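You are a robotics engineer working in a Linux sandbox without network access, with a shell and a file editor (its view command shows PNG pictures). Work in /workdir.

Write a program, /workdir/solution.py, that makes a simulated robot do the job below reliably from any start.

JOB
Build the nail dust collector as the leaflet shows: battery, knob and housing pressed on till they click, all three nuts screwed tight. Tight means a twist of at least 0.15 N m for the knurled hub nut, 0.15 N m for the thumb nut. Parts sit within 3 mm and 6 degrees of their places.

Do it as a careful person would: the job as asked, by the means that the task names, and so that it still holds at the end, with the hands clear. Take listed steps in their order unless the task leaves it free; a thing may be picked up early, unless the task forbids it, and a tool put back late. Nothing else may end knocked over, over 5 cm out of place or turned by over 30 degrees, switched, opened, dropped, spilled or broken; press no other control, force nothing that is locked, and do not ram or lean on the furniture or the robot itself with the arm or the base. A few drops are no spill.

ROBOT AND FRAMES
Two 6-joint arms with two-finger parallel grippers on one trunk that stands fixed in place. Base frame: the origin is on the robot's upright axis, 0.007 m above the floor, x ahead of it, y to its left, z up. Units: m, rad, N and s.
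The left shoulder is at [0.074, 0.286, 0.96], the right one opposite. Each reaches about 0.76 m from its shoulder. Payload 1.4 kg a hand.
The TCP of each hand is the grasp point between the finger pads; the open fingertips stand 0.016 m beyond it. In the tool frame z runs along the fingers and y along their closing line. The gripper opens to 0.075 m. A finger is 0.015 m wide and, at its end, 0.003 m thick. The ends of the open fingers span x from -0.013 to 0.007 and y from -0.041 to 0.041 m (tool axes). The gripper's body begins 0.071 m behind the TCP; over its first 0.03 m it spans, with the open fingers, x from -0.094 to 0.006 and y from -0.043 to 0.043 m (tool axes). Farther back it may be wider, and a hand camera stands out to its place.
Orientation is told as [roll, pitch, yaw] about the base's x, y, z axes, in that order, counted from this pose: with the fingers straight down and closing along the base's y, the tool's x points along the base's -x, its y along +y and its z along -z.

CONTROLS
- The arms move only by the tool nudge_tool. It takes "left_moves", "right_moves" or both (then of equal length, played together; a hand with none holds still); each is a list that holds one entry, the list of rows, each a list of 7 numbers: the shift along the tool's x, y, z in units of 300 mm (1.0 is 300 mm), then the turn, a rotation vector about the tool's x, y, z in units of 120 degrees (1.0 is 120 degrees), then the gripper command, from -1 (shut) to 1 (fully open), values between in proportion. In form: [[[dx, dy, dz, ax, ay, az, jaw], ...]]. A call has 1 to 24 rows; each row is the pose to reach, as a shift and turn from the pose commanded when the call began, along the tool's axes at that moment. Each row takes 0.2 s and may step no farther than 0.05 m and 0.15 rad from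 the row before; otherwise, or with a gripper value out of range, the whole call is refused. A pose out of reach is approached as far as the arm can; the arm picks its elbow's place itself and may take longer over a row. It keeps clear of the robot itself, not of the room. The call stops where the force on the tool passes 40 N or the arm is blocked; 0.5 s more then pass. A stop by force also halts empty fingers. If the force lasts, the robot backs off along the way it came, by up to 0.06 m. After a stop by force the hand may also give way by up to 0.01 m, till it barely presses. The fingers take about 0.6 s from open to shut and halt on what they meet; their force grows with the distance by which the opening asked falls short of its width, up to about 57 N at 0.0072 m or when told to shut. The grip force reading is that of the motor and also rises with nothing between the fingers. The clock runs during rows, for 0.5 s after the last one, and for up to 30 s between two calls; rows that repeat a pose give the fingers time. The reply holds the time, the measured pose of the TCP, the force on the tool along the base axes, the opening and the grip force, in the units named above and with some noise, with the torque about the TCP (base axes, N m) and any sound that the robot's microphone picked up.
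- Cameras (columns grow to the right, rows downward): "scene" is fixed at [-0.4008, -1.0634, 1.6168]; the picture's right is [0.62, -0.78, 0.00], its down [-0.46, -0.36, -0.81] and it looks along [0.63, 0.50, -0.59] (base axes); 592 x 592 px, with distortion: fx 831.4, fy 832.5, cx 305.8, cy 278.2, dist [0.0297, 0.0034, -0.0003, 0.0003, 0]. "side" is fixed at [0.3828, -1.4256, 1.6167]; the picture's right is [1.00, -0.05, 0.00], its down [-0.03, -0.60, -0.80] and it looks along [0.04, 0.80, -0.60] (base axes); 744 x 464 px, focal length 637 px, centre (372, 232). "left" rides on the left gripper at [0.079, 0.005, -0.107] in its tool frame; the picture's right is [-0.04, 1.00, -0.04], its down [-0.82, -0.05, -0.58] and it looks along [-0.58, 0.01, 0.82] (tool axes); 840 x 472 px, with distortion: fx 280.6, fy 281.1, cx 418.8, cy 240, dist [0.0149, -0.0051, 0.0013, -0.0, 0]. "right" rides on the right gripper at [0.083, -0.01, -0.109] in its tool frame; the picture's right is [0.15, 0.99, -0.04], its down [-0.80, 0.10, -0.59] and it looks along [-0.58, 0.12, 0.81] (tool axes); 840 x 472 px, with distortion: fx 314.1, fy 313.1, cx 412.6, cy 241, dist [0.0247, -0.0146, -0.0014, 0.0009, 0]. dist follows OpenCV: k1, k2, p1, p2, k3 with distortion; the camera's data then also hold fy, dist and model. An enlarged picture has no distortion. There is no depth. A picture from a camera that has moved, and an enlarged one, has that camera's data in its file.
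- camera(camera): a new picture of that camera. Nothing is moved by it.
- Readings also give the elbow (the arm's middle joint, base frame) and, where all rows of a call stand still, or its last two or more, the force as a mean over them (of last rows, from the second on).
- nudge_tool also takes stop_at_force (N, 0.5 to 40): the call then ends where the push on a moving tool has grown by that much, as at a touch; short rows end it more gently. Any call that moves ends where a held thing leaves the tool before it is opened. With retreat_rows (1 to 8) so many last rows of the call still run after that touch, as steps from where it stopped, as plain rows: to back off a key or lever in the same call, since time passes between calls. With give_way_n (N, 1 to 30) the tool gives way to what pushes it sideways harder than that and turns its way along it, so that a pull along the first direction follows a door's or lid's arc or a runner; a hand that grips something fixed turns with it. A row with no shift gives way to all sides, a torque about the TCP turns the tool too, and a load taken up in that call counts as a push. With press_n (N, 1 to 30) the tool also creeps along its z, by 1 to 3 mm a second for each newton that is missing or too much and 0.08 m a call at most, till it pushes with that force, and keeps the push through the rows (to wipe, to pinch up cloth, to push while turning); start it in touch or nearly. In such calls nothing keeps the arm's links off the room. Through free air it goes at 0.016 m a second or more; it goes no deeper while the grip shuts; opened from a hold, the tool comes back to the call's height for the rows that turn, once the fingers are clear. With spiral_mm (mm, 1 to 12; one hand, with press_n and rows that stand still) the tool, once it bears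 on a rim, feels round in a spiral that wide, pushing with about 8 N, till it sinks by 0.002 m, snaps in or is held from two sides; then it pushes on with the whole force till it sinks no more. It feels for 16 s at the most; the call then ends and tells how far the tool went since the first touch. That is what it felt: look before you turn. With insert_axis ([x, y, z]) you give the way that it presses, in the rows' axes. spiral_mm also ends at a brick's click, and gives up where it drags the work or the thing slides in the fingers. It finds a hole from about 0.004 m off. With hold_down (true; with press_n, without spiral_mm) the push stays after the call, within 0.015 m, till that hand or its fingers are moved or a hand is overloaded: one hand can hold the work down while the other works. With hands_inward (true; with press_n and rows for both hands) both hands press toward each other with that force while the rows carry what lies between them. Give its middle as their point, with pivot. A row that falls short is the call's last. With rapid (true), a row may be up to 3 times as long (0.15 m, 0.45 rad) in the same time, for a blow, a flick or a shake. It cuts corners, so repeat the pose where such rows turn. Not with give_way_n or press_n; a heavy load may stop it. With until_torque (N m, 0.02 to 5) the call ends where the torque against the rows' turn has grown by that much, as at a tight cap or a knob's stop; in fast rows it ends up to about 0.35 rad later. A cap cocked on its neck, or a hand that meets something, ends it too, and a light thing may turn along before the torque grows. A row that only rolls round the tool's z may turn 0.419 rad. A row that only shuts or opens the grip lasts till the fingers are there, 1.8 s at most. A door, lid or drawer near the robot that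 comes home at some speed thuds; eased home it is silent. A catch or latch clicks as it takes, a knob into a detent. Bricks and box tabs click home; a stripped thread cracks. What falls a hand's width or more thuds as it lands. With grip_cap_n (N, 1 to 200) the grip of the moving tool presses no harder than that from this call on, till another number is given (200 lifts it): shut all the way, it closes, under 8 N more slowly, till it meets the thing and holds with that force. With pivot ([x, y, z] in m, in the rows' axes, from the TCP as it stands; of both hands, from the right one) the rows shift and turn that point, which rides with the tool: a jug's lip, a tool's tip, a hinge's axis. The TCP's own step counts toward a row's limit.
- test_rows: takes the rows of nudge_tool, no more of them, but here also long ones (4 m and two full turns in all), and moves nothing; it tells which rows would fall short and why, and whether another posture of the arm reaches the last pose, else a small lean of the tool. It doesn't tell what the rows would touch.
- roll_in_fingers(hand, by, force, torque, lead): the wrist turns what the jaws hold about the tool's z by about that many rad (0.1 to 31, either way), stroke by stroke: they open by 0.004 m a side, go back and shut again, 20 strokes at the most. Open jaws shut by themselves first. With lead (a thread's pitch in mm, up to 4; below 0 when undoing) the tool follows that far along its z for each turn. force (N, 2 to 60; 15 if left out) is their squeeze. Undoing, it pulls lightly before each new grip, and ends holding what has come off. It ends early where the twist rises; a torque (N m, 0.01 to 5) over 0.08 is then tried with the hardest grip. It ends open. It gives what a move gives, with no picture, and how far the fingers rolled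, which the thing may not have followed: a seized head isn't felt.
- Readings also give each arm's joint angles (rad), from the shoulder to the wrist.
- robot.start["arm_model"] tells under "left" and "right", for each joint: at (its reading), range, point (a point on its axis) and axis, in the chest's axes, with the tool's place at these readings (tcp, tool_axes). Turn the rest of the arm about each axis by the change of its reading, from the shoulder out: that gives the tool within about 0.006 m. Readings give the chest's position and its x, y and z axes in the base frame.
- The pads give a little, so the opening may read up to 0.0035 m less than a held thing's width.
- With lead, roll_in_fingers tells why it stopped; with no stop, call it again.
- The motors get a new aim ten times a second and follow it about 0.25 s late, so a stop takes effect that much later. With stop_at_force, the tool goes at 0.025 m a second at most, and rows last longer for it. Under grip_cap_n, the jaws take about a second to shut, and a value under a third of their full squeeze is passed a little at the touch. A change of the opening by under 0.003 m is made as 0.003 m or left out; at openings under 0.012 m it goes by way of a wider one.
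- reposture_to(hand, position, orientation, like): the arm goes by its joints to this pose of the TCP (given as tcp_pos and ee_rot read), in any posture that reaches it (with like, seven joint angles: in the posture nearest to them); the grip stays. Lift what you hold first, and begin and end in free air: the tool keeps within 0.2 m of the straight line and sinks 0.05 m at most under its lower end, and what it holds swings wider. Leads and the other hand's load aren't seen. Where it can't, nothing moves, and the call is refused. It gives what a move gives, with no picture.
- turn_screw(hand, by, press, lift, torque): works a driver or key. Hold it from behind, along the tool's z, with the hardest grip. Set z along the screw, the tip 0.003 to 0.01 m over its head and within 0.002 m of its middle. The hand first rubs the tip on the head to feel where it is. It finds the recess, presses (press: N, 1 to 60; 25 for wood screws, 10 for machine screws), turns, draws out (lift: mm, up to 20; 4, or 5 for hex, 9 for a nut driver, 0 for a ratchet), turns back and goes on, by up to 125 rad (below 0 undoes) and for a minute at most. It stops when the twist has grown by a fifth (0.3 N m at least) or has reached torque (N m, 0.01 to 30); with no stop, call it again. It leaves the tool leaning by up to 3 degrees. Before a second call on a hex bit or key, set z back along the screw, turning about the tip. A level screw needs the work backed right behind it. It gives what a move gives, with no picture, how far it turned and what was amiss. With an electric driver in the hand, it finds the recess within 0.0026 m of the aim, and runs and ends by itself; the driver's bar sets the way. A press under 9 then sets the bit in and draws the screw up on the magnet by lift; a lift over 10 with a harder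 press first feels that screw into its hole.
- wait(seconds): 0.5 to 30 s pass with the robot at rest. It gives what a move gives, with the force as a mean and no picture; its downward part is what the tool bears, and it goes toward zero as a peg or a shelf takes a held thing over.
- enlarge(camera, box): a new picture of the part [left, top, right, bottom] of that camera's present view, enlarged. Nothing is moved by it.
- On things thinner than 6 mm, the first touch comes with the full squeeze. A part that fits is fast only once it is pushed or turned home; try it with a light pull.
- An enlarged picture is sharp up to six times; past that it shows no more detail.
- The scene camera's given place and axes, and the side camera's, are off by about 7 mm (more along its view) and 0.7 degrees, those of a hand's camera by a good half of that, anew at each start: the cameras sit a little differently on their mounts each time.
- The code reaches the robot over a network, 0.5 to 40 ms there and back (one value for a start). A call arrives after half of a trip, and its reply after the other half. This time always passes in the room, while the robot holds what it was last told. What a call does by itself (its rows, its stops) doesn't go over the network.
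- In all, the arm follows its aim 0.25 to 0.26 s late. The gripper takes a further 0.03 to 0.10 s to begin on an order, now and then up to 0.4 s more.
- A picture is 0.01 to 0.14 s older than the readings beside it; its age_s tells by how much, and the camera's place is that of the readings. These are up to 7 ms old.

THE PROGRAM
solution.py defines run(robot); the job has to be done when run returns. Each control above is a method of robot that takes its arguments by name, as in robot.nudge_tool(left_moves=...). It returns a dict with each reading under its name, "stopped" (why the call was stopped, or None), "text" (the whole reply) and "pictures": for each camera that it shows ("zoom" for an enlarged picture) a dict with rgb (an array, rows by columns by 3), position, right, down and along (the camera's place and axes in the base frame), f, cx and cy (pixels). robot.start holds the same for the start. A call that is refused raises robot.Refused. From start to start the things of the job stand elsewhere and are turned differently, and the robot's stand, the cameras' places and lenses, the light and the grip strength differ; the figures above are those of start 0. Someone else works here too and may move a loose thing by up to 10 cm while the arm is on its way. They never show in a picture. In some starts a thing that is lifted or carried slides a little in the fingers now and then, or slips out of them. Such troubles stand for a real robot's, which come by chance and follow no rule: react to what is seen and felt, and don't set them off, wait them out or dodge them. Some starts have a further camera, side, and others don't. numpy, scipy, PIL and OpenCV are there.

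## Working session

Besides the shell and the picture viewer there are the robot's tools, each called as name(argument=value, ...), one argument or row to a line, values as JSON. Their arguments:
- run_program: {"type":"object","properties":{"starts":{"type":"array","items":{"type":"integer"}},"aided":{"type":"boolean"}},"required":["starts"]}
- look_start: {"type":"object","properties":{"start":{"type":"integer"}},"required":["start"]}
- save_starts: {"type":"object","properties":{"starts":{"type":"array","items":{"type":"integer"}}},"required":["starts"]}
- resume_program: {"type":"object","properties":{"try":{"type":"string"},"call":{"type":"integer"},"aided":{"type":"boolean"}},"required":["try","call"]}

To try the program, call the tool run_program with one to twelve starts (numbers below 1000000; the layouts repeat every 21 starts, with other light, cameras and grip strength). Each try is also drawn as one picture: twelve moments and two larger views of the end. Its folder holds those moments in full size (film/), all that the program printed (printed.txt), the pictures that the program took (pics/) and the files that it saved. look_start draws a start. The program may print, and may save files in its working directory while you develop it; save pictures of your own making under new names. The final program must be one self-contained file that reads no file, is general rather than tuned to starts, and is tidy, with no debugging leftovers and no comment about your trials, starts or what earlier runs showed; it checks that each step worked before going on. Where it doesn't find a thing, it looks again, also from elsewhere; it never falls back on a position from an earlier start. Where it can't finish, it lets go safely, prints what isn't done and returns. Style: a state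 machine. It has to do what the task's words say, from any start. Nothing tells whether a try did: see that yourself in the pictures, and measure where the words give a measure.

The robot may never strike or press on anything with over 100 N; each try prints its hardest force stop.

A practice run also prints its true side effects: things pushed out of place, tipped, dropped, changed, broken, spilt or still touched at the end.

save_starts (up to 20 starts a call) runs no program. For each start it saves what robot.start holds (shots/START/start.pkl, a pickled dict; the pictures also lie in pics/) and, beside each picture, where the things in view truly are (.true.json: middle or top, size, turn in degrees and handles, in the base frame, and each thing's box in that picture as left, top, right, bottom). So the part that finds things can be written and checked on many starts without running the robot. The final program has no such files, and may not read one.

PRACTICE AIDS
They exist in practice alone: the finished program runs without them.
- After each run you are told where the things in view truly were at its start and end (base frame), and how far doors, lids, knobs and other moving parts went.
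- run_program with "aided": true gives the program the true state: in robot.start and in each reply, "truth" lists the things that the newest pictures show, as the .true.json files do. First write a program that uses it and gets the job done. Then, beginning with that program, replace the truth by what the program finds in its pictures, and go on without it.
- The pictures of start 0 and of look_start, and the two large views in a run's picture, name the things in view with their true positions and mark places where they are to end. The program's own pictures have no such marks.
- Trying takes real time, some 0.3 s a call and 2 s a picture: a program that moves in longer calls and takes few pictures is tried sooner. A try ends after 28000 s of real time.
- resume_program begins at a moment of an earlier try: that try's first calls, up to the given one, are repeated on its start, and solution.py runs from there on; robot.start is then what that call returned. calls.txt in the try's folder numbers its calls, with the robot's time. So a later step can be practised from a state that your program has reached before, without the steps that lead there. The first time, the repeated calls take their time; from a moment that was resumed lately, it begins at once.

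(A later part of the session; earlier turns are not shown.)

```bash
cd /workdir && wc -l src/*.py && cat b && cat src/50_kit.py
```

```text
   125 src/00_geometry.py
    43 src/10_arm.py
   166 src/20_shape.py
    27 src/22_hand.py
   123 src/25_parts.py
   225 src/30_vision.py
   102 src/40_belief.py
   154 src/45_motion.py
   179 src/50_kit.py
   188 src/55_world.py
   182 src/57_scout.py
   380 src/60_plan.py
   296 src/70_hands.py
   360 src/80_job.py
  2550 total
#!/bin/bash
cd /workdir; cat src/*.py "$@" > solution.py; python3 -m py_compile solution.py; cat src/*.py > tools/lib.py; date


# ---------------------------------------------------------------- the parts, how they are held and where they go

ROUND = 24
CLICK, RAM, THREAD = "pressed on till it clicks", "used crosswise to press the housing home", "screwed tight"


class Kind:
    """turns: how often it looks the same in a full turn. grips: (point in mm, width in mm, yaws in degrees).
    repeats: shifts along its x (mm) after which it looks much the same."""

    def __init__(self, name, shape, colour, turns, grips, count=1, flips=False, repeats=()):
        self.name, self.shape, self.colour, self.turns, self.count = name, shape, colour, turns, count
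        self.grips = [(np.array(point) * MM, width * MM, yaw * DEG) for point, width, yaws in grips for yaw in yaws]
        self.flip = pose(2 * shape.middle, rot_x(math.pi)) if flips else None
        self.small = shape.extent < 0.04
        self.least_score = 0.5 if self.small else 0.4
        self.lookalikes = [pose((x * MM, 0, 0)) for x in repeats]
        if turns == 2 and not self.small:
            self.lookalikes.append(pose(R=rot_z(90 * DEG)))

    def attitudes(self, dropped):
        """The ways in which it may lie about. A large part that was dropped may lean on something."""
        step = (30 if self.turns == ROUND else 10 if self.small or dropped else 6) * DEG
        if not self.grips:
            return [rot_z(yaw * DEG) for yaw in range(-120, -59, 3)]
        ways = [(np.eye(3), self.turns)]
        if self.turns == ROUND:
            ways += [(rot_y(90 * DEG), 1 if self.flip is None else 2), (rot_y(35 * DEG), 1)]
        elif self.small:
            ways += [(rot_y(90 * DEG) @ rot_z(k * math.pi / 8), 1) for k in range(8)]
        elif dropped:
            ways += [(rot_exp(rot_z(k * math.pi / 3 / ring)[0] * 14 * DEG * ring), self.turns)
                     for ring in (1, 2) for k in range(6 * ring)]
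        return [rot_z(yaw) @ R for R, turns in ways for yaw in np.arange(0, 2 * math.pi / turns - 1e-6, step)]


CHASSIS = Kind("chassis", chassis_shape(), GREY, 1, [((68, y, 22), 54, (90, 270)) for y in (-40, 0, 40)])
KNOB = Kind("knob", knob_shape(), PINK, ROUND, [((0, 0, 9.5), 22, [0])])
BATTERY = Kind("battery", battery_shape(), GREEN, 2, [((0, 0, 29), 46, [0]), ((0, 0, 29), 34, [90])])
DAMPER = Kind("damper", ring_shape(6.97, 10.75, BLUE), BLUE, ROUND, [((0, 0, 8.5), 14, [0])], 4, True)
MOTOR = Kind("motor", motor_shape(), BLACK, 4, [((0, 0, 12.5), 34, range(0, 90, 15))])
IMPELLER = Kind("impeller", impeller_shape(), GREEN, 6, [((0, 0, 17.5), 32, range(0, 60, 15))])
HUB_NUT = Kind("hub nut", ring_shape(10.9, 12.15, BRASS), BRASS, ROUND, [((0, 0, 9.5), 22, [0])], 1, True)
HOUSING = Kind("housing", housing_shape(), GREY, 2, [((58, y, 50), 8, (90, 270)) for y in (0, -25, 25)]
               + [((x, 58, 50), 8, (0, 180)) for x in (-30, 30)])
FILTER = Kind("filter", filter_shape(), BLACK, 2, [((35, 0, 18), 3, (90, 270)), ((35, 0, 18), 32, (0, 180))])
GRILLE = Kind("grille", grille_shape(), PINK, 2, [((0, 0, 12.5), 12, [90]), ((0, 0, 12.5), 60, [0])], repeats=span(14))
THUMB_NUT = Kind("thumb nut", ring_shape(11.45, 13.1, BLACK), BLACK, ROUND, [((0, 0, 9.5), 23, [0])], 2, True)
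LEAFLET = Kind("leaflet", leaflet_shape(), PAPER, 1, [])
KIT = [IMPELLER, GRILLE, FILTER, MOTOR, CHASSIS, LEAFLET, HOUSING, BATTERY, KNOB, HUB_NUT, DAMPER, THUMB_NUT]


def turned(T, count):
    return np.array([T @ pose(R=rot_z(2 * math.pi * k / count)) for k in range(count)])


class Thing(Frame):
    def __init__(self, belief, kind):
        super().__init__(belief, None, np.eye(4), np.zeros(6))
        self.kind, self.name, self.shape, self.stops = kind, kind.name, kind.shape, []
        self.known, self.dropped, self.seat, self.score, self.scaled = False, False, None, 1.0, kind is not LEAFLET

    @property
    def scale(self):
        return self.belief.scale if self.scaled else 1.0

    @property
    def middle(self):
        return apply(self.T, self.shape.middle * self.scale)

    @property
    def toppled(self):
        return self.kind.small and lean(self.T) > 45 * DEG

    @property
    def upper_side(self):
        """Which side is up while it is toppled, as a turn about its own axis."""
        yaw = heading(self.T[2])
        return rot_z(yaw if self.kind.turns == ROUND else yaw - wrap(yaw, math.pi / 2))

    def corners(self, T=None):
        return apply(self.T if T is None else T, self.shape.corners * self.scale)

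    def body(self, T=None):
        return self.shape, self.scale, self.T if T is None else T


class Board(Frame):
    THICKNESS = 8 * MM
    known = True

    def __init__(self, belief, side):
        super().__init__(belief, None, np.eye(4), np.zeros(6))
        self.half, self.shape = side / 2, Shape(15)
        self.shape.box(span(self.half / MM), span(self.half / MM), (0, self.THICKNESS / MM), SLATE)
        self.shape.done()

    def lay(self, table, landmark, local):
        """Puts it on the table, as well known as the landmark beside it."""
        self.put(landmark, table.T @ local, spread((2, 2, 30), (10, 10, 1)))
        self.attach(table)
        self.pin(local, spread((1e4, 1e4, 0.1), (0.02, 0.02, 1e3)))

    def body(self):
        return self.shape, 1.0, self.T


class Seat:
    """Where a part goes on its host (mm), how far it slides in (mm), and how it is made fast.
    The landmarks show where it is. The first of them is the host, unless another is named."""

    def __init__(self, kind, landmarks, place, depth, fixing=None, turns=None, yaw=0.0, host=None):
        self.kind, self.landmarks, self.host, self.fixing = kind, landmarks, host or landmarks[0], fixing
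        self.place, self.depth, self.turns, self.yaw = np.array(place) * MM, depth * MM, turns or kind.turns, yaw
        self.thing, self.done, self.retried = None, False, False

    def pose(self, above=0.0):
        return self.host.T @ pose(self.place * self.host.scale + UP * above, rot_z(self.yaw))

    def body(self):
        """The room that its part needs. The housing's is reckoned up to its studs."""
        return self.kind.shape, self.host.scale, self.pose(0.015 * (self.kind is HOUSING))

    @property
    def mouth(self):
        return self.depth * self.host.scale

    def nearest(self, T, above=0.0):
        """The pose over this seat that is the least turned from T."""
        own = self.pose(above)
        yaw = heading((inv(own) @ T)[:3, 0])
        return own @ pose(R=rot_z(yaw if self.turns == ROUND else yaw - wrap(yaw, 2 * math.pi / self.turns)))

    def misfit(self, thing):
        """How far a thing is beside and above this seat, and how far it is turned from it."""
        d = inv(self.nearest(thing.T)) @ thing.T
        return norm(d[:2, 3]), d[2, 3], norm(rot_log(d[:3, :3]))

    @property
    def proud(self):
        """How high a thing may seem to rest here. A nut rests on its thread."""
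        return self.mouth - 1.5 * MM if self.fixing == THREAD else 4 * MM

    def holds(self, thing):
        beside, above, turn = self.misfit(thing)
        return beside < 4 * MM and turn < 8 * DEG and above + 0.5 * turn * thing.shape.extent < self.proud

    def has_caught(self, thing):
        """Whether a nut has taken its thread. Lifting it now would lift what it is screwed on."""
        return self.fixing == THREAD and self.holds(thing) and self.misfit(thing)[1] < self.mouth - 2.7 * MM

    def take(self, thing, home):
        """Enters that a thing is in this seat, and whether it is all the way down."""
        thing.attach(self.host)
        thing.loosen(spread((0, 0, 3 * home), 0))
        thing.pin(inv(self.host.T) @ self.nearest(thing.T), spread((0.3, 0.3, 0.4 if home else 1e3), 0.4))
        thing.seat, self.thing = self, thing

    def vacate(self):
        self.thing.seat = None
        self.thing, self.done = None, False


def leaflet_steps(chassis, motor, impeller, hub_nut, housing, grille):
    """The housing clicks only under a push on its middle, so the grille serves as a bar across its rim."""
    posts = [(FAN_X + x, y, PLATE_TOP) for x in span(POST) for y in span(POST)]
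    return [Seat(KNOB, [chassis], (*KNOB_SHAFT, 34), 10, CLICK),
            Seat(BATTERY, [chassis], (*BAY, BAY_FLOOR), POD_TOP - BAY_FLOOR, CLICK),
            *[Seat(DAMPER, [chassis], post, 22) for post in posts],
            Seat(MOTOR, [chassis], (FAN_X, 0, 23), 11),
            Seat(IMPELLER, [motor, chassis], (0, 0, 18), 29, turns=ROUND),
            Seat(HUB_NUT, [motor, impeller, chassis], (0, 0, 36), 11, THREAD),
            Seat(HOUSING, [hub_nut, chassis], (FAN_X, 0, 13.3), 9, host=chassis),
            Seat(GRILLE, [housing, chassis], (0, 0, 72.8), 17, RAM, yaw=90 * DEG),
            Seat(FILTER, [housing, chassis], (0, 0, 62.7), 10),
            Seat(GRILLE, [housing, chassis], (0, 0, 72.8), 17),
            *[Seat(THUMB_NUT, [housing, grille, chassis], (0, y, 76.8), 11.9, THREAD) for y in span(STUD_Y)]]
```

```bash
cd /workdir && cat src/80_job.py
```

```text
# ---------------------------------------------------------------- the job as a state machine

State = enum.Enum("State", "SURVEY RECOUNT SEARCH CHOOSE UNCOVER APPROACH GRASP CARRY RAKE SET_DOWN INSERT PRESS "
                           "RELEASE CHECK SCREW RECOVER GIVE_UP FINISH END")


class Job:
    """Each state is the method of that name. It gives the next state, or raises a Setback."""
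    MOST_SETBACKS, MOST_MOVES = 9, 18

    def __init__(self, robot):
        self.world = world = World(robot)
        self.scout, self.planner = Scout(world), Planner(world)
        self.hands = Hands(world, self.scout, self.planner)
        self.seats = leaflet_steps(*(world.all(kind)[0] for kind in (CHASSIS, MOTOR, IMPELLER, HUB_NUT, HOUSING, GRILLE)))
        self.arm, self.errand, self.move, self.troubled = world.right, None, NO_MOVE, None
        self.berth, self.berthed, self.fumbles, self.picked, self.to_put_aside = None, False, 0, NO_MOVE, []
        self.setbacks, self.moves = collections.Counter(), collections.Counter()

    def run(self):
        state = State.SURVEY
        while state is not State.END:
            try:
                state = getattr(self, state.name.lower())()
            except Exception as trouble:
                print(f"{state.name}: {trouble}")
                self.setbacks[self.seat] += 1
                self.troubled = state
                if state in (State.GIVE_UP, State.FINISH):
                    state = State(state.value + 1)
                else:
                    state = State.RECOVER if self.setbacks[self.seat] < self.MOST_SETBACKS else State.GIVE_UP
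        undone = [f"{seat.kind.name} {seat.fixing or 'put in place'}" for seat in self.seats if not seat.done]
        print("Not done: " + "; ".join(undone) + "." if undone else "The dust collector is built.")

    @property
    def seat(self):
        return next((seat for seat in self.seats if not seat.done), None)

    @property
    def missing(self):
        return [thing for thing in self.world.things if not thing.known and thing.kind is not LEAFLET]

    def look_about(self):
        for stances in LOOKOUTS:
            if self.missing:
                self.hands.spread_out(stances)
                self.scout.scan()

    def take_back(self, seats):
        """Has the parts of these steps taken off again and put aside."""
        self.to_put_aside = [seat.thing for seat in seats]
        for seat in seats:
            seat.thing.attach(self.world.table)
            seat.vacate()
        self.world.chassis.loosen(spread((5, 5, 0), (0, 0, 2)))

    def survey(self):
        """Finds the parts and the boards."""
        world, hands = self.world, self.hands
        hands.spread_out(PARKED)
        for arm in world.arms:
            world.find_fingers(arm)
        self.scout.scan()
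        if not world.chassis.known:
            self.look_about()
        if not world.chassis.known:
            raise Setback("the chassis was not found")
        hands.circle(self.planner.nearest_arm(world.chassis), world.chassis)
        self.look_about()
        hands.spread_out(PARKED)
        self.scout.map_table(self.scout.scan())
        for thing in [world.chassis, *world.loose()]:
            world.rest(thing)
        return State.CHOOSE

    def recount(self):
        """Sees whether the loose parts are still where they were. One that was moved may be what hinders a step."""
        world = self.world
        self.hands.spread_out(PARKED)
        for thing in world.loose():
            thing.known = thing is self.arm.load or any(world.look(camera, thing) for camera in world.cameras)
        return State.SEARCH

    def search(self):
        """Finds again what was moved or dropped."""
        self.scout.scan()
        self.look_about()
        if self.missing:
            self.scout.mistaken.clear()
        return State.CHOOSE

    def choose(self):
        """Decides what is to be moved next."""
        world, planner, seat = self.world, self.planner, self.seat
        if seat is None:
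            return State.FINISH
        if self.moves[seat] > self.MOST_MOVES:
            return State.GIVE_UP
        if not world.chassis.known:
            raise Setback("the chassis was not found")
        if seat.thing:
            return State.SCREW
        if not self.berthed and self.berth is None:
            self.berth = planner.berth()
            self.berthed = self.berth is None
        for planner.pick_gap in PICK_GAPS:
            for self.errand in self.errands():
                self.move = self.errand()
                if self.move:
                    self.moves[seat] += 1
                    return State.CARRY if self.move.arm.load else State.APPROACH
        return State.UNCOVER

    def uncover(self):
        """Takes back the last steps, if that frees a part that has fallen in under the fan.

        Else the part may have been seen wrongly and is sought anew. If the trouble lasts, so is the leaflet."""
        planner, kind, self.to_put_aside = self.planner, self.seat.kind, []
        done = [seat for seat in reversed(self.seats) if seat.done]
        steps = list(itertools.takewhile(lambda seat: seat.kind in (IMPELLER, MOTOR), done))
        buried = [thing for thing in self.world.loose() if thing.kind is kind and kind.small]
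        for count, thing in itertools.product(range(1, len(steps) + 1), buried):
            if planner.without([seat.thing for seat in steps[:count]], lambda: planner.relay(thing, None)):
                self.take_back(steps[:count])
                self.to_put_aside.append(thing)
                return State.CHOOSE
        for thing in self.world.things:
            if thing.kind is kind or thing.kind is LEAFLET and self.setbacks[self.seat] > 2:
                thing.known = bool(thing.seat) or thing is self.arm.load
        raise Setback(f"no {kind.name} is in sight and in reach")

    def errands(self):
        """Planners of the moves that would help now, the most urgent first."""
        world, planner, seat, held = self.world, self.planner, self.seat, self.arm.load

        def bringing(thing):
            return lambda: planner.bring(thing, seat)

        def raking(thing):
            return lambda: planner.rake(thing)

        def aside(thing):
            own = next((other for other in self.seats
                        if other.kind is thing.kind and not other.done and other.host not in world.loose()), None)
            return lambda: own and planner.relay(thing, own) or planner.relay(thing, None)

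        def berthing():
            return planner.direct(world.chassis, self.berth[None])

        def clearing(thing, errand, depth):
            for other in planner.hindrances(thing, errand):
                yield from clearing(other, aside(other), depth - 1) if depth else [aside(other)]

        if held is world.chassis:
            yield berthing
        elif held:
            due = held.kind is seat.kind and self.berthed and self.fumbles < 2 and not self.to_put_aside
            yield bringing(held) if due else aside(held)
        if held:
            yield lambda: self.picked
        if self.to_put_aside:
            yield aside(self.to_put_aside[0])
            return
        if not self.berthed:
            planner.reserved = [world.chassis.body(self.berth)]
            yield from [aside(thing) for thing in planner.in_the_way(CHASSIS)] or [berthing]
            self.berthed = True
        planner.reserved = [seat.body()]
        blockers = planner.in_the_way(seat.kind) if self.moves[seat] < 4 + self.setbacks[seat] else []
        planner.reserved = reserved = [other.body() for other in self.seats if other.kind is HOUSING and not other.done]
        yield from map(aside, blockers)
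        wanted = sorted((thing for thing in world.loose() if thing.kind is seat.kind),
                        key=lambda thing: norm(thing.middle - seat.pose()[:3, 3]))
        yield from map(bringing, wanted)
        for depth, thing in itertools.product((0, 1), wanted):
            planner.reserved = reserved
            yield from clearing(thing, bringing(thing), depth)
        for thing in wanted:
            far = distance_from(planner.nearest_arm(thing), thing.middle) > FAIR_REACH
            if far and thing.kind.small and world.housing in world.loose():
                planner.reserved = reserved + [world.housing.body(T) for T in planner.sweep(thing)]
                yield from map(aside, planner.in_the_way(HOUSING))
                yield raking(thing)
                yield from clearing(world.housing, raking(thing), 0)

    def replan(self):
        self.move = self.errand()
        if not self.move:
            raise Setback("no way to go on with this part")

    def approach(self):
        """Comes down over the part in stages, and plans the grip anew from each closer look."""
        thing, seat = self.move.thing, self.seat
        for stage in range(5):
            self.arm, hover = self.move.arm, self.hands.hover(self.move, 0.02 if stage else 0.06)
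            miss = gap(hover, self.arm.T)
            if stage > 1 and norm(miss[:2]) < 5 * MM and norm(miss[3:]) < 4 * DEG:
                return State.GRASP
            self.hands.make_way(self.arm)
            self.hands.travel(self.arm, hover, min(FULL_OPENING, self.move.width + self.planner.pick_gap))
            if stage < 4:
                self.hands.inspect(self.arm, thing, afresh=stage == 0)
                unpressed = seat.fixing == RAM or seat.fixing == CLICK and not self.arm.clicked
                if thing.kind is seat.kind and seat.holds(thing) and not (unpressed or self.to_put_aside):
                    return State.CHECK
                self.replan()
        return State.GRASP

    def grasp(self):
        """Takes the part. A grip that fails is avoided the next time."""
        self.fumbles, self.picked = 0, self.move._replace(goal=raised(self.move.source, 3 * MM), seat=None, catch=None)
        self.arm.clicked = False
        self.planner.failed_grips.append(self.move.hand)
        self.hands.grasp(self.move)
        self.planner.failed_grips.clear()
        self.replan()
        return State.CARRY

    def carry(self):
        """Brings the part over its goal."""
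        seat = self.move.seat
        self.hands.carry(self.arm, raised(self.move.goal, seat.mouth + 0.018 if seat else 0.018))
        return State.INSERT if seat else State.RAKE if self.move.catch else State.SET_DOWN

    def rake(self):
        """Draws a far part into reach with the held one."""
        self.hands.watch(self.arm, self.arm.load)
        self.hands.check_turn(self.arm.load, self.move.goal)
        self.hands.drag(self.arm, self.move.goal, *self.move.catch)
        return State.CHOOSE

    def set_down(self):
        """Puts the part on the table, and sees how it has come to lie."""
        thing = self.arm.load
        self.hands.watch(self.arm, thing)
        self.hands.check_turn(thing, self.move.goal)
        self.hands.touch_down(self.arm, self.move.goal)
        self.hands.let_go(self.arm, self.world.table)
        thing.stops.append(thing.middle)
        self.berthed |= thing is self.world.chassis
        self.to_put_aside = [other for other in self.to_put_aside if other is not thing]
        self.hands.inspect(self.arm, thing, afresh=lean(thing.T) > 8 * DEG)
        self.world.rest(thing)
        return State.CHOOSE

    def insert(self):
        """Lines the part up with its seat and slides it in."""
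        self.hands.lower(self.arm, self.seat)
        return State.PRESS if self.seat.fixing in (CLICK, RAM) else State.RELEASE

    def press(self):
        """Pushes till a click is heard."""
        seat = self.seat
        self.hands.press(self.arm, seat)
        if seat.fixing == CLICK:
            return State.RELEASE
        seat.host.seat.take(seat.host, home=True)
        seat.done = True
        return State.CHOOSE

    def release(self):
        """Lets go of a part in its seat, and sees where it has come to rest."""
        seat, thing = self.seat, self.arm.load
        self.hands.let_go(self.arm, seat.host)
        if seat.fixing == CLICK:
            thing.put(seat.host, seat.nearest(thing.T), spread(0.4, 0.5))
        else:
            above = 0.0 if thing.kind is DAMPER else max(0.0, seat.misfit(thing)[1])
            thing.put(seat.host, seat.nearest(thing.T, above), spread((0.7, 0.7, 4), 2))
        self.hands.watch(self.arm, thing, seat.landmarks)
        return State.CHECK

    def check(self):
        """Ticks a step off if the part was seen in its place. A housing that has clicked needs no further push."""
        seat, thing = self.seat, self.move.thing
        if not seat.holds(thing):
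            raise Setback(f"the {thing.name} does not sit in its place")
        seat.done = seat.fixing != THREAD
        seat.take(thing, home=self.arm.clicked if thing.kind is HOUSING else seat.done)
        if thing.kind is HOUSING and self.arm.clicked:
            self.seat.done = True
        return State.CHOOSE

    def screw(self):
        """Turns the nut stroke by stroke, till it is down and a new grip finds it tight.

        A nut that draws its part down may slacken its fellow, which is therefore tried once more."""
        seat, nut = self.seat, self.seat.thing
        self.arm, holds = self.planner.stroke(seat)
        self.hands.make_way(self.arm)
        self.hands.travel(self.arm, seat.pose(seat.mouth + 0.015) @ holds[0], nut.kind.grips[0][1] + 0.012)
        turns, stops = 0.0, 0
        while turns < 16 and stops < 6:
            angle, stopped, tight = self.hands.turn(self.arm, seat, holds)
            turns, stops = turns + angle / (2 * math.pi), (stops + 1) * stopped
            if tight and stops > 1 and angle < 40 * DEG and seat.misfit(nut)[1] < 3.5 * MM:
                for fellow in self.seats:
                    if fellow.kind is seat.kind and fellow.done and not fellow.retried:
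                        fellow.done, fellow.retried = False, True
                seat.done = True
                self.arm.rise(0.03)
                return State.CHOOSE
        raise Setback(f"the {nut.name} does not come tight")

    def recover(self):
        """Ends any push, lets go of a part that is no longer held well, and gets the hand clear.

        A housing that twice fails to click is taken off and seated anew."""
        arm, thing, seat = self.arm, self.arm.load, self.seat
        caught = thing and seat.has_caught(thing)
        reply = self.world.robot.wait(seconds=1.0)
        for each in self.world.arms:
            each.read(reply)
        arm.relax()
        if thing:
            self.fumbles += 1
            unfit = self.troubled is State.GRASP or self.troubled is State.SET_DOWN and (self.fumbles > 2 or not thing.known)
            thing.known = arm.grips
            if arm.grips and self.move.seat is seat and (arm.clicked or caught):
                return State.PRESS if seat.fixing == RAM else State.RELEASE
            if self.troubled is State.PRESS and seat.fixing == RAM and self.fumbles > 1:
                self.take_back([seat.host.seat])
            if arm.grips and unfit:
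                self.hands.feel_down(arm)
            if unfit or not arm.grips:
                thing.attach(self.world.table)
                arm.load, thing.known, thing.dropped = None, False, True
        if not arm.load:
            arm.jaws(max(arm.opening, arm.width + RELEASE_GAP))
        height = min(arm.T[2, 3] + (0.035 if arm.load else 0.07), self.world.table.T[2, 3] + 0.2)
        arm.move(arm.aims_for([lifted(arm, arm.true_q, height)]), pace=0.008)
        arm.aim = arm.reading
        if not self.world.boards:
            return State.SURVEY
        return State.RECOUNT if self.setbacks[seat] % 3 == 2 else State.SEARCH if self.missing else State.CHOOSE

    def give_up(self):
        """Puts back what is still held."""
        if self.arm.load and self.arm.grips:
            self.move = self.picked
            self.arm.rise(0.03)
            self.carry()
            self.hands.touch_down(self.arm, self.move.goal)
            self.hands.let_go(self.arm, self.world.table)
        return State.FINISH

    def finish(self):
        """Takes the hands away."""
        if not (self.arm.load and self.arm.grips):
            self.arm.load = None
            self.arm.jaws(self.arm.width + RELEASE_GAP)
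        self.hands.spread_out(PARKED)
        return State.END


def run(robot):
    Job(robot).run()
```

```bash
cd /workdir && cat src/60_plan.py
```

```text
# ---------------------------------------------------------------- choosing grips, places and paths

PICK_GAPS, RELEASE_GAP = (16 * MM, 9 * MM), 9 * MM
TILTS = np.array([0, 7, -7, 14, -14, 21, -21, 28, -28, 35, -35, 41, -41, 44, 46, -46, 48, 50, -50]) * DEG
TIPS = np.array([(x, 0, z) for z, *ends, _, _ in FINGER[:2] for x in ends]) * MM - PINCH
RELAY_COST = 3.0
CARE = 5.0  # An awkward hand counts more at a seat: it sees the seat badly, and a push bends its wrist.
TRUNK_FRONT, TRUNK_SIDE = 0.167, 0.49
FAIR_REACH, UTMOST_REACH = 0.665, 0.69
RAKE_GRIPS = [((0, -73, 68), 24, 90), ((-30, -60, 68), 4, 0), ((-30, 60, 68), 4, 0)]


class Move(collections.namedtuple("Move", "cost arm thing hand width source goal seat catch", defaults=[None] * 8)):
    """The hand takes a thing that has the source pose and brings it to the goal, which lies in the seat if one is named.
    With a catch (another thing and a shift), it serves as a rake from there."""

    def __bool__(self):
        return self.arm is not None


NO_MOVE = Move(math.inf)


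def hold(point, yaw, tilt):
    """The hand's pose for a grip. However it is tilted, the fingertips reach equally far down."""
    R = hand_axes(yaw, tilt)
    return pose(point - UP * (np.min(TIPS @ R[2]) + TIPS[0, 2]) - R @ PINCH, R)


def upright_holds(thing):
    """Poses of the hand in a thing's frame, each with the width between the fingers."""
    return [(hold(point * thing.scale, yaw, tilt), width * thing.scale)
            for point, width, yaw in thing.kind.grips for tilt in TILTS]


def toppled_holds(thing):
    lying = pose(thing.shape.middle * thing.scale, thing.upper_side @ rot_y(math.pi / 2))
    length, width, height = np.ptp(thing.corners(inv(lying)), axis=0)
    return [(lying @ hold(UP * max(0.0, 8 * MM - height / 2), k * math.pi / 2, tilt), length if k % 2 else width)
            for k in range(4) for tilt in TILTS]


def strain(arm, T, rise=0.04, beyond=8 * MM):
    """How awkward tool poses are for an arm; infinite where it cannot reach so far beyond them and rise from there."""
    T = T.copy()
    T[..., :2, 3] += unit(T[..., :2, 3] - arm.base[:2]) * beyond
    low, high = (inverse(arm.base, raised(T, dz)) - arm.faults[:6] for dz in (0.0, rise))
    spare = np.minimum(leeway(low), leeway(high))
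    tilt = np.arccos(np.clip(-T[..., 2, :3] @ rot_y(7 * DEG)[:, 2], -1, 1))
    cost = ((tilt / (25 * DEG)) ** 2 + (T[..., 2, 1] / 0.25) ** 2 + 0.15 * low[..., 5] ** 2
            + ramp(-high[..., 2], -1.0, -0.4) ** 2 + 2 * ramp(-spare, -0.2, 0.0) ** 2)
    return np.where(spare > 0.02, cost, math.inf)


def unlikeness(poses, T, per_metre=1.0):
    return np.linalg.norm((poses - T) * (1, 1, 1, per_metre), axis=(1, 2))


def distance_from(arm, points):
    return np.linalg.norm(points[..., :2] - arm.base[:2], axis=-1)


def joint_line(arm, a, b):
    poses = [forward(arm.base, q)[0] for q in np.linspace(a, b, 7)]
    steps = [gap(A, B) for A, B in zip(poses, poses[1:])]
    count = int(6 * max(max(norm(d[:3]) / 0.042, norm(d[3:]) / 0.135) for d in steps)) + 1
    return list(np.linspace(a, b, count + 1)[1:])


def lifted(arm, q, height):
    """A posture like q with the tool at least so high."""
    T = forward(arm.base, q)[0]
    if height <= T[2, 3]:
        return q
    straight = inverse(arm.base, raised(T, height - T[2, 3]))
    if leeway(straight) > 0.02:
        return straight
    for _ in range(3):
        p = forward(arm.base, q)[0][:3, 3]
        q = q - np.eye(6)[1] * (height - p[2]) / distance_from(arm, p)
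    return q


class Planner:
    CELL, ORIGIN, CELLS = 5 * MM, np.array([0.1, -0.9]), (300, 160)

    def __init__(self, world):
        self.world = world
        self.reserved, self.ignored, self.failed_grips, self.pick_gap = [], [], [], PICK_GAPS[0]

    def without(self, things, plan):
        """What a plan would give if these things were not there."""
        self.ignored = things
        try:
            return plan()
        finally:
            self.ignored = []

    def clearance(self, body, bodies, limit):
        """How far a body is from the table, the robot's trunk and the other bodies, up to the limit."""
        shape, scale, T = body
        x, y, z = apply(T, shape.corners * scale).T
        trunk = np.max([x - TRUNK_FRONT, np.abs(y) - TRUNK_SIDE, z - self.world.right.base[2]], 0).min()
        limit = min(limit, z.min() - self.world.table.T[2, 3], trunk)
        for other in bodies:
            limit = separation(body, other, limit)
        return limit

    def crowding(self, T, opening, held, bodies):
        """How tight it is for a hand at T that opens so wide round the held body. The fingertips may brush a board."""
        opening, boards = round(min(opening, FULL_OPENING) / MM), [board.shape for board in self.world.boards]
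        high, low = ((hand_shape(opening), 1.0, raised(T, dz * MM)) for dz in (5, 2.5))
        tips = self.clearance(high, [body for body in bodies + [held] if body[0] not in boards], 4 * MM) / MM
        if tips < 2:
            return math.inf
        tips = self.clearance(low, [body for body in bodies if body[0] in boards], tips * MM) / MM
        rest = self.clearance((hand_shape(opening, tips=False), 1.0, T), bodies, 14 * MM) / MM
        return math.inf if rest < 3 else ((4 - tips) / 1.5) ** 2 + ((14 - rest) / 6) ** 2

    def cheapest(self, arm, thing, goals, onward, best, seat=None, ghosts=(), holds=None):
        """The best move of a thing to one of the goals, which have these onward costs, if it beats the best so far."""
        swivels = np.array([0, -15, 15, -30, 30] if thing.toppled and not arm.load else [0]) * DEG
        if arm.load:
            holds, sources = [(inv(thing.local), arm.width)], thing.T[None]
        elif thing.toppled:
            holds = toppled_holds(thing)
            sources = np.array([pose(thing.middle, rot_z(a)) @ shifted(thing.T, -thing.middle) for a in swivels])
        else:
            holds, sources = holds or upright_holds(thing), turned(thing.T, thing.kind.turns)
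        weight, rise = (CARE, seat.mouth + 0.02) if seat else (0.5, 0.04)
        foot, bodies = thing.corners(goals[0])[:, 2].min(), self.world.bodies([thing, *self.ignored]) + list(ghosts)
        take, put = np.zeros((len(holds), len(sources))), np.full((len(holds), len(goals)), math.inf)
        for h, (G, width) in enumerate(holds):
            if not arm.load:
                take[h] = strain(arm, sources @ G, beyond=MM) + 0.1 * unlikeness(sources @ G, arm.T) + 25 * swivels ** 2
                take[h] += sum(3 * (unlikeness(sources @ G, failed, 10) < 0.4) for failed in self.failed_grips)
            lowest = apply(goals[0] @ G, hand_shape(round(width / MM)).corners)[:, 2].min()
            if take[h].min() + np.min(onward) < best.cost and lowest > foot - 3 * MM:
                put[h] = weight * strain(arm, goals @ G, rise) + onward
        taken, placed = {(0, 0)} if arm.load else set(), set()
        for gain in np.linspace(0, 1.5, 500):
            h = np.argmin(take.min(1) + put.min(1))
            (G, width), s, g = holds[h], take[h].argmin(), put[h].argmin()
            if take[h, s] + put[h, g] + gain >= best.cost:
                break
            if (h, s) not in taken:
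                taken.add((h, s))
                take[h, s] += self.crowding(sources[s] @ G, width + self.pick_gap, thing.body(sources[s]), bodies)
                if take[h, s] < math.inf and self.world.hides(thing, (sources[s] @ G @ arm.camera.local)[:3, 3]):
                    take[h, s] += 4
            if (h, g) not in placed and take[h, s] < math.inf:
                placed.add((h, g))
                put[h, g] += self.crowding(goals[g] @ G, width + RELEASE_GAP, thing.body(goals[g]), bodies)
            if take[h, s] + put[h, g] < best.cost:
                best = Move(take[h, s] + put[h, g], arm, thing, sources[s] @ G, width, sources[s], goals[g], seat)
        return best

    def spots(self, thing, attitudes, obstacles):
        """Poses on a grid over the table, for each attitude, and a cost for the lack of flat room round each.

        It costs more to put a thing where it has been put before, since that did not help."""
        world, roomy, flat = self.world, np.zeros(self.CELLS, np.uint8), np.ones(self.CELLS, np.uint8)

        def hull(points, origin=self.ORIGIN):
            return cv2.convexHull(np.rint((points[:, :2] - origin) / self.CELL).astype(np.int32))

        boards = [apply(board.T, board.shape.corners) for board in world.boards]
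        cv2.fillConvexPoly(roomy, hull(np.vstack(boards)), 1)
        delicate = thing.kind.small or thing.kind is CHASSIS
        free = cv2.dilate(roomy, np.ones((3, 3)), iterations=0 if delicate else 6)
        cv2.polylines(flat, [hull(board) for board in boards], True, 0)
        for shape, scale, T in obstacles:
            corners = apply(T, shape.corners * scale)
            taller = corners[:, 2] - world.table.T[2, 3] - thing.shape.high[2]
            outline = hull(corners[taller <= max(0.025, taller.min() + MM)])
            for mask, margin in ((free, 0.02), (roomy, 0.02 + np.clip(taller.max(), 0, 0.09))):
                cv2.fillConvexPoly(mask, outline, 0)
                cv2.polylines(mask, [outline], True, 0, round(margin / self.CELL))
        room = np.dstack([cv2.distanceTransform(mask, cv2.DIST_L2, 3) for mask in (free, roomy, flat)]) * self.CELL
        cells = 3 * np.argwhere(free[::3, ::3])[:, ::-1]
        places = np.column_stack([self.ORIGIN + cells * self.CELL, np.zeros(len(cells))])
        places[:, 2] = world.ground(places, world.things)
        half = int(thing.shape.extent / self.CELL) + 1
        poses, rooms = [], []
        for R in attitudes:
            T = pose(-R @ thing.shape.middle * thing.scale, R)
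            corners, footprint = thing.corners(T), np.zeros((2 * half + 1,) * 2, np.uint8)
            cv2.fillConvexPoly(footprint, hull(corners, -half * self.CELL), 1)
            rooms.append(cv2.erode(room, footprint)[cells[:, 1], cells[:, 0]])
            poses.append(np.tile(raised(T, 3 * MM - corners[:, 2].min()), (len(cells), 1, 1)))
            poses[-1][:, :3, 3] += places
        poses, rooms = np.array(poses), np.minimum(rooms, 1.0) / MM
        worst = math.inf, 5.0, math.inf if delicate else 4.0
        lack = np.where(rooms > 6, (np.maximum(0, 25 - rooms) / (14, 14, 12)) ** 2, worst)
        stale = sum(2 * (np.linalg.norm((places - stop)[:, :2], axis=-1) < 0.04) for stop in thing.stops)
        return poses, lack.sum(-1) + stale + 2 * np.linalg.norm(places - thing.middle, axis=-1)

    def finishing_holds(self, thing, seat):
        """The best few ways to hold a thing in its seat: cost, arm and hold."""
        goals, bodies, found = turned(seat.pose(), seat.turns), self.world.bodies([thing, *self.ignored]), {}
        holds = upright_holds(thing)
        costs = np.array([[strain(arm, goals @ G, seat.mouth + 0.02) for G, _ in holds] for arm in self.world.arms])
        for a, h, g in np.argwhere(np.isfinite(costs))[np.argsort(costs[np.isfinite(costs)])][:200]:
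            if (a, h) not in found and len(found) < 8:
                G, width = holds[h]
                tight = self.crowding(goals[g] @ G, width + RELEASE_GAP, thing.body(goals[g]), bodies)
                if tight < math.inf:
                    found[a, h] = (CARE * costs[a, h, g] + tight, self.world.arms[a], G)
        return list(found.values())

    def relay(self, thing, seat, best=NO_MOVE):
        """The best move to a free spot from where the thing gets to its seat well, unless the given one is better.

        It is stood up if that can be done, else laid down flat, and at the worst put down just as it is held."""
        world = self.world
        finishes = self.finishing_holds(thing, seat) if seat else []
        finishes = finishes or [(0.0, self.nearest_arm(world.chassis), G) for k in (1, 5, 9)
                                for G, _ in upright_holds(thing)[k::len(TILTS)]]
        least = RELAY_COST + min(cost for cost, _, _ in finishes)
        askew = (25 if thing.kind.turns == ROUND else 10) * DEG
        side, yaws = thing.upper_side.T if thing.toppled else np.eye(3), turned(np.eye(4), ROUND)[:, :3, :3]
        ways = [(side, 0.0)]
        if thing.toppled:
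            ways += [(rot_y(-askew) @ side, 1.0), (rot_y(-math.pi / 2) @ side, 4 * RELAY_COST)]
        if thing.parent in world.arms:
            ways += [(thing.T[:3, :3], 12 * RELAY_COST)]
        for attitude, extra in ways:
            if least + extra >= best.cost:
                break
            goals, costs = self.spots(thing, yaws @ attitude,
                                      world.bodies([thing, *world.boards, *self.ignored]) + self.reserved)
            standing = goals @ pose(R=attitude.T @ side)
            onward = np.min([cost + strain(arm, standing @ G) for cost, arm, G in finishes], 0)
            onward = np.tile(onward.reshape(thing.kind.turns, -1, goals.shape[1]).min(0), (thing.kind.turns, 1))
            goals, costs = goals.reshape(-1, 4, 4), (costs + onward + RELAY_COST + extra).ravel()
            for arm in self.free_arms(thing):
                reach = distance_from(arm, goals[:, :3, 3])
                averted = 1 + np.sum(goals[:, :2, 2] * (goals[:, :2, 3] - arm.base[:2]), 1) / reach
                total = costs + (lean(attitude) > 45 * DEG) * (((reach - 0.4) / 0.08) ** 2 + 3 * averted)
                handy = np.argsort(total + (np.maximum(0, reach - 0.45) / 0.1) ** 2)[:3000]
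                best = self.cheapest(arm, thing, goals[handy], total[handy], best)
        return best

    def free_arms(self, thing):
        return [arm for arm in self.world.arms if arm.load is thing] or sorted(
            self.world.arms, key=lambda arm: distance_from(arm, thing.middle))

    def nearest_arm(self, thing):
        return min(self.world.arms, key=lambda arm: distance_from(arm, thing.middle))

    def direct(self, thing, goals, seat=None):
        best = NO_MOVE
        for arm in self.free_arms(thing):
            best = self.cheapest(arm, thing, goals, 0.0, best, seat)
        return best

    def bring(self, thing, seat):
        """The next move of a thing on the way to its seat."""
        direct = NO_MOVE if thing.toppled else self.direct(thing, turned(seat.pose(), seat.turns), seat)
        return self.relay(thing, seat, direct)

    def sweep(self, thing):
        """Poses in which the housing, put over a far thing and dipping its far edge, draws that thing into reach."""
        world, arm, housing = self.world, self.nearest_arm(thing), self.world.housing
        boards = [board.body() for board in world.boards]
        fixed = world.bodies([*world.loose(), *world.boards, *self.ignored])
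        floor, turns = world.ground(thing.middle[None], world.things)[0], sorted(range(-70, 71, 2), key=abs)
        for dip, skew, turn in np.array(list(itertools.product((10, 13, 16), (20, 10, 5, 0, -5), turns))) * DEG:
            R, side = rot_z(heading(arm.base - thing.middle) + turn), math.copysign(1, turn)
            shifts = np.arange(0, 0.24, 0.012)[:, None] * R[:, 0]
            near = distance_from(arm, thing.middle + shifts) < FAIR_REACH
            shifts = shifts[:near.argmax() + 2]
            attitude = R @ rot_x(-side * dip) @ rot_y(-3 * DEG) @ rot_z(side * skew)
            T = pose(thing.middle, attitude) @ pose((0.036, -side * 0.036, 0))
            T = raised(T, floor + 3 * MM - housing.corners(T)[:, 2].min())
            needs = [(thing, raised(thing.T, 5 * MM), boards + fixed, 2 * MM),
                     (housing, T, boards, 0.5 * MM), (housing, T, fixed, 9 * MM)]
            if near.any() and all(separation(mover.body(shifted(start, shift)), body, room) >= room
                                  for mover, start, bodies, room in needs for shift in shifts for body in bodies):
                return [shifted(T, shift) for shift in shifts]
        return []

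    def rake(self, thing):
        """A move that takes the housing high up, where the hand can lean far, and puts it over a far thing."""
        housing, poses = self.world.housing, self.sweep(thing)
        if not poses:
            return NO_MOVE
        holds = [(G, width * MM * housing.scale) for point, width, yaw in RAKE_GRIPS for tilt in range(10, 76, 5)
                 for G in turned(np.eye(4), 2) @ hold(np.array(point) * MM * housing.scale, yaw * DEG, tilt * DEG)]
        move = self.cheapest(self.nearest_arm(thing), housing, turned(poses[0], 4), 0.0, NO_MOVE, holds=holds)
        return move._replace(catch=(thing, (poses[-1] - poses[0])[:3, 3]))

    def berth(self):
        """A better place for the chassis, if there is one. It leaves room to rake a far part in and to lean over to it."""
        world, chassis = self.world, self.world.chassis

        def covers(point, radius):
            local = np.abs(np.einsum("nij,ni->nj", poses[:, :2, :2], point[:2] - poses[:, :2, 3]))
            return np.linalg.norm(np.maximum(0, local - chassis.shape.high[:2] * chassis.scale), axis=1) < radius

        attitudes = [rot_z(heading(chassis.T[:3, 0]) + turn * DEG) for turn in (0, -10, 10)]
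        poses, costs = self.spots(chassis, attitudes, [])
        poses = np.vstack([chassis.T[None], *poses])
        reach = distance_from(self.nearest_arm(chassis), poses @ (FAN_X * MM, 0, 0, 1))
        costs = np.append(0, 0.4 * costs + RELAY_COST + [[0], [0.2], [0.2]])
        costs += (np.maximum(0, np.abs(reach - 0.41) - 0.03) / 0.035) ** 2
        costs += 100 * np.maximum(0, np.linalg.norm((poses - chassis.T)[:, :3, 3], axis=1) - 0.16)
        for thing in world.loose():
            arm, place = self.nearest_arm(thing), thing.middle
            bother = 0.3 if thing.toppled else 0.5 + 35 * thing.shape.extent
            costs[1:] += bother * covers(place, thing.shape.extent + 0.02)[1:]
            too_far = thing.kind.small and distance_from(arm, place) > UTMOST_REACH
            sweep = too_far and self.without([chassis], lambda: self.sweep(thing))
            if sweep:
                place = place + (sweep[-2] - sweep[0])[:3, 3]
                corners = apply(sweep[-1], world.housing.shape.corners[::3])
                costs += 40 * np.any([covers(corner, 0.012) for corner in corners], 0)
            if distance_from(arm, place) > 0.63:
                costs[1:] += 8 * covers(place - 0.135 * unit((place - arm.base) * (1, 1, 0)), 0.05)[1:]
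        return poses[costs.argmin()] if costs.argmin() else None

    def in_the_way(self, but):
        """The loose things that lie where room is reserved, or could not be taken once that room is filled."""
        def hemmed_in(thing):
            goals = raised(turned(thing.T, 1 if thing.toppled else thing.kind.turns), 0.01)
            return not any(self.cheapest(arm, thing, goals, 0.0, Move(8.0), None, self.reserved) for arm in self.world.arms)

        gaps = [(min(separation(thing.body(), ghost, 0.15) for ghost in self.reserved), thing)
                for thing in self.world.loose() if thing.kind is not but]
        return [thing for room, thing in gaps if room < 0.01 or (room < 0.15 and but is HOUSING and hemmed_in(thing))]

    def hindrances(self, thing, errand):
        """Loose things that stand in the way of an errand with this one. As each is named, the errand's room is reserved."""
        reserved = self.reserved
        others = sorted(set(self.world.loose()) - {thing}, key=lambda other: norm(other.middle - thing.middle))
        for group in [[other] for other in others] + [[other for other in others if other.kind.small], others]:
            self.reserved = reserved
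            move = self.without(group, errand)
            if move and group:
                room = [(hand_shape(round((move.width + self.pick_gap) / MM)), 1.0, move.hand), thing.body(move.goal)]
                self.reserved = reserved + room
                yield min(group, key=lambda other: min(separation(other.body(), body, 0.3) for body in room))

    def stroke(self, seat):
        """The longest turn that an arm can give a nut in one grip: the arm, and the hand's poses in the nut's frame."""
        nut, best, turner = seat.thing, [], None
        (point, width, _), bodies = nut.kind.grips[0], self.world.bodies([nut])
        for arm, tilt in itertools.product(self.free_arms(nut), TILTS[TILTS >= 0]):
            run, longest = [], best
            for yaw in heading(seat.pose()[:3, :3].T @ (nut.middle - arm.base)) + np.arange(2.0, -2.0, -0.135):
                G = hold(point * nut.scale, yaw, tilt)
                T = seat.pose() @ G
                fits = strain(arm, T) < math.inf and self.crowding(T, width + 0.012, nut.body(seat.pose()), bodies) < 2
                run = run + [G] if fits else []
                longest = max(longest, run, key=len)
            if len(longest) > 1.1 * len(best):
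                best, turner = longest, arm
        if len(best) < 4:
            raise Setback(f"no arm can turn the {nut.name}")
        return turner, np.array(best)

    def path(self, arm, T, opening):
        """Postures that lead to a tool pose over whatever is in the way, no higher than needed."""
        ends, bodies = [arm.true_q, inverse(arm.base, T)], self.world.bodies([arm.load])

        def room(H):
            limit = self.clearance((hand_shape(round(opening / MM)), 1.0, H), bodies, 0.02)
            return self.clearance(arm.load.body(H @ arm.load.local), bodies, limit) if arm.load else limit

        needed = [min(0.008, room(arm.T) - 4 * MM), 0.016, min(0.008, room(T) - 4 * MM)]
        heights = min(arm.T[2, 3], T[2, 3]) + np.arange(0, 0.32, 0.015)
        for share, height in itertools.product((1.0, 0.3), heights):
            stops = [ends[0], *(lifted(arm, q, height) for q in ends), ends[1]]
            legs = [[] if a is b else joint_line(arm, a, b) for a, b in zip(stops, stops[1:])]
            if all(room(H) >= min(least, least * share) for first, leg, least in zip(stops, legs, needed)
                   for H in dense([forward(arm.base, q)[0] for q in [first] + leg], 0.02)):
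                return sum(legs, [])
        raise Setback(f"the {arm.side} arm has no clear path")
```

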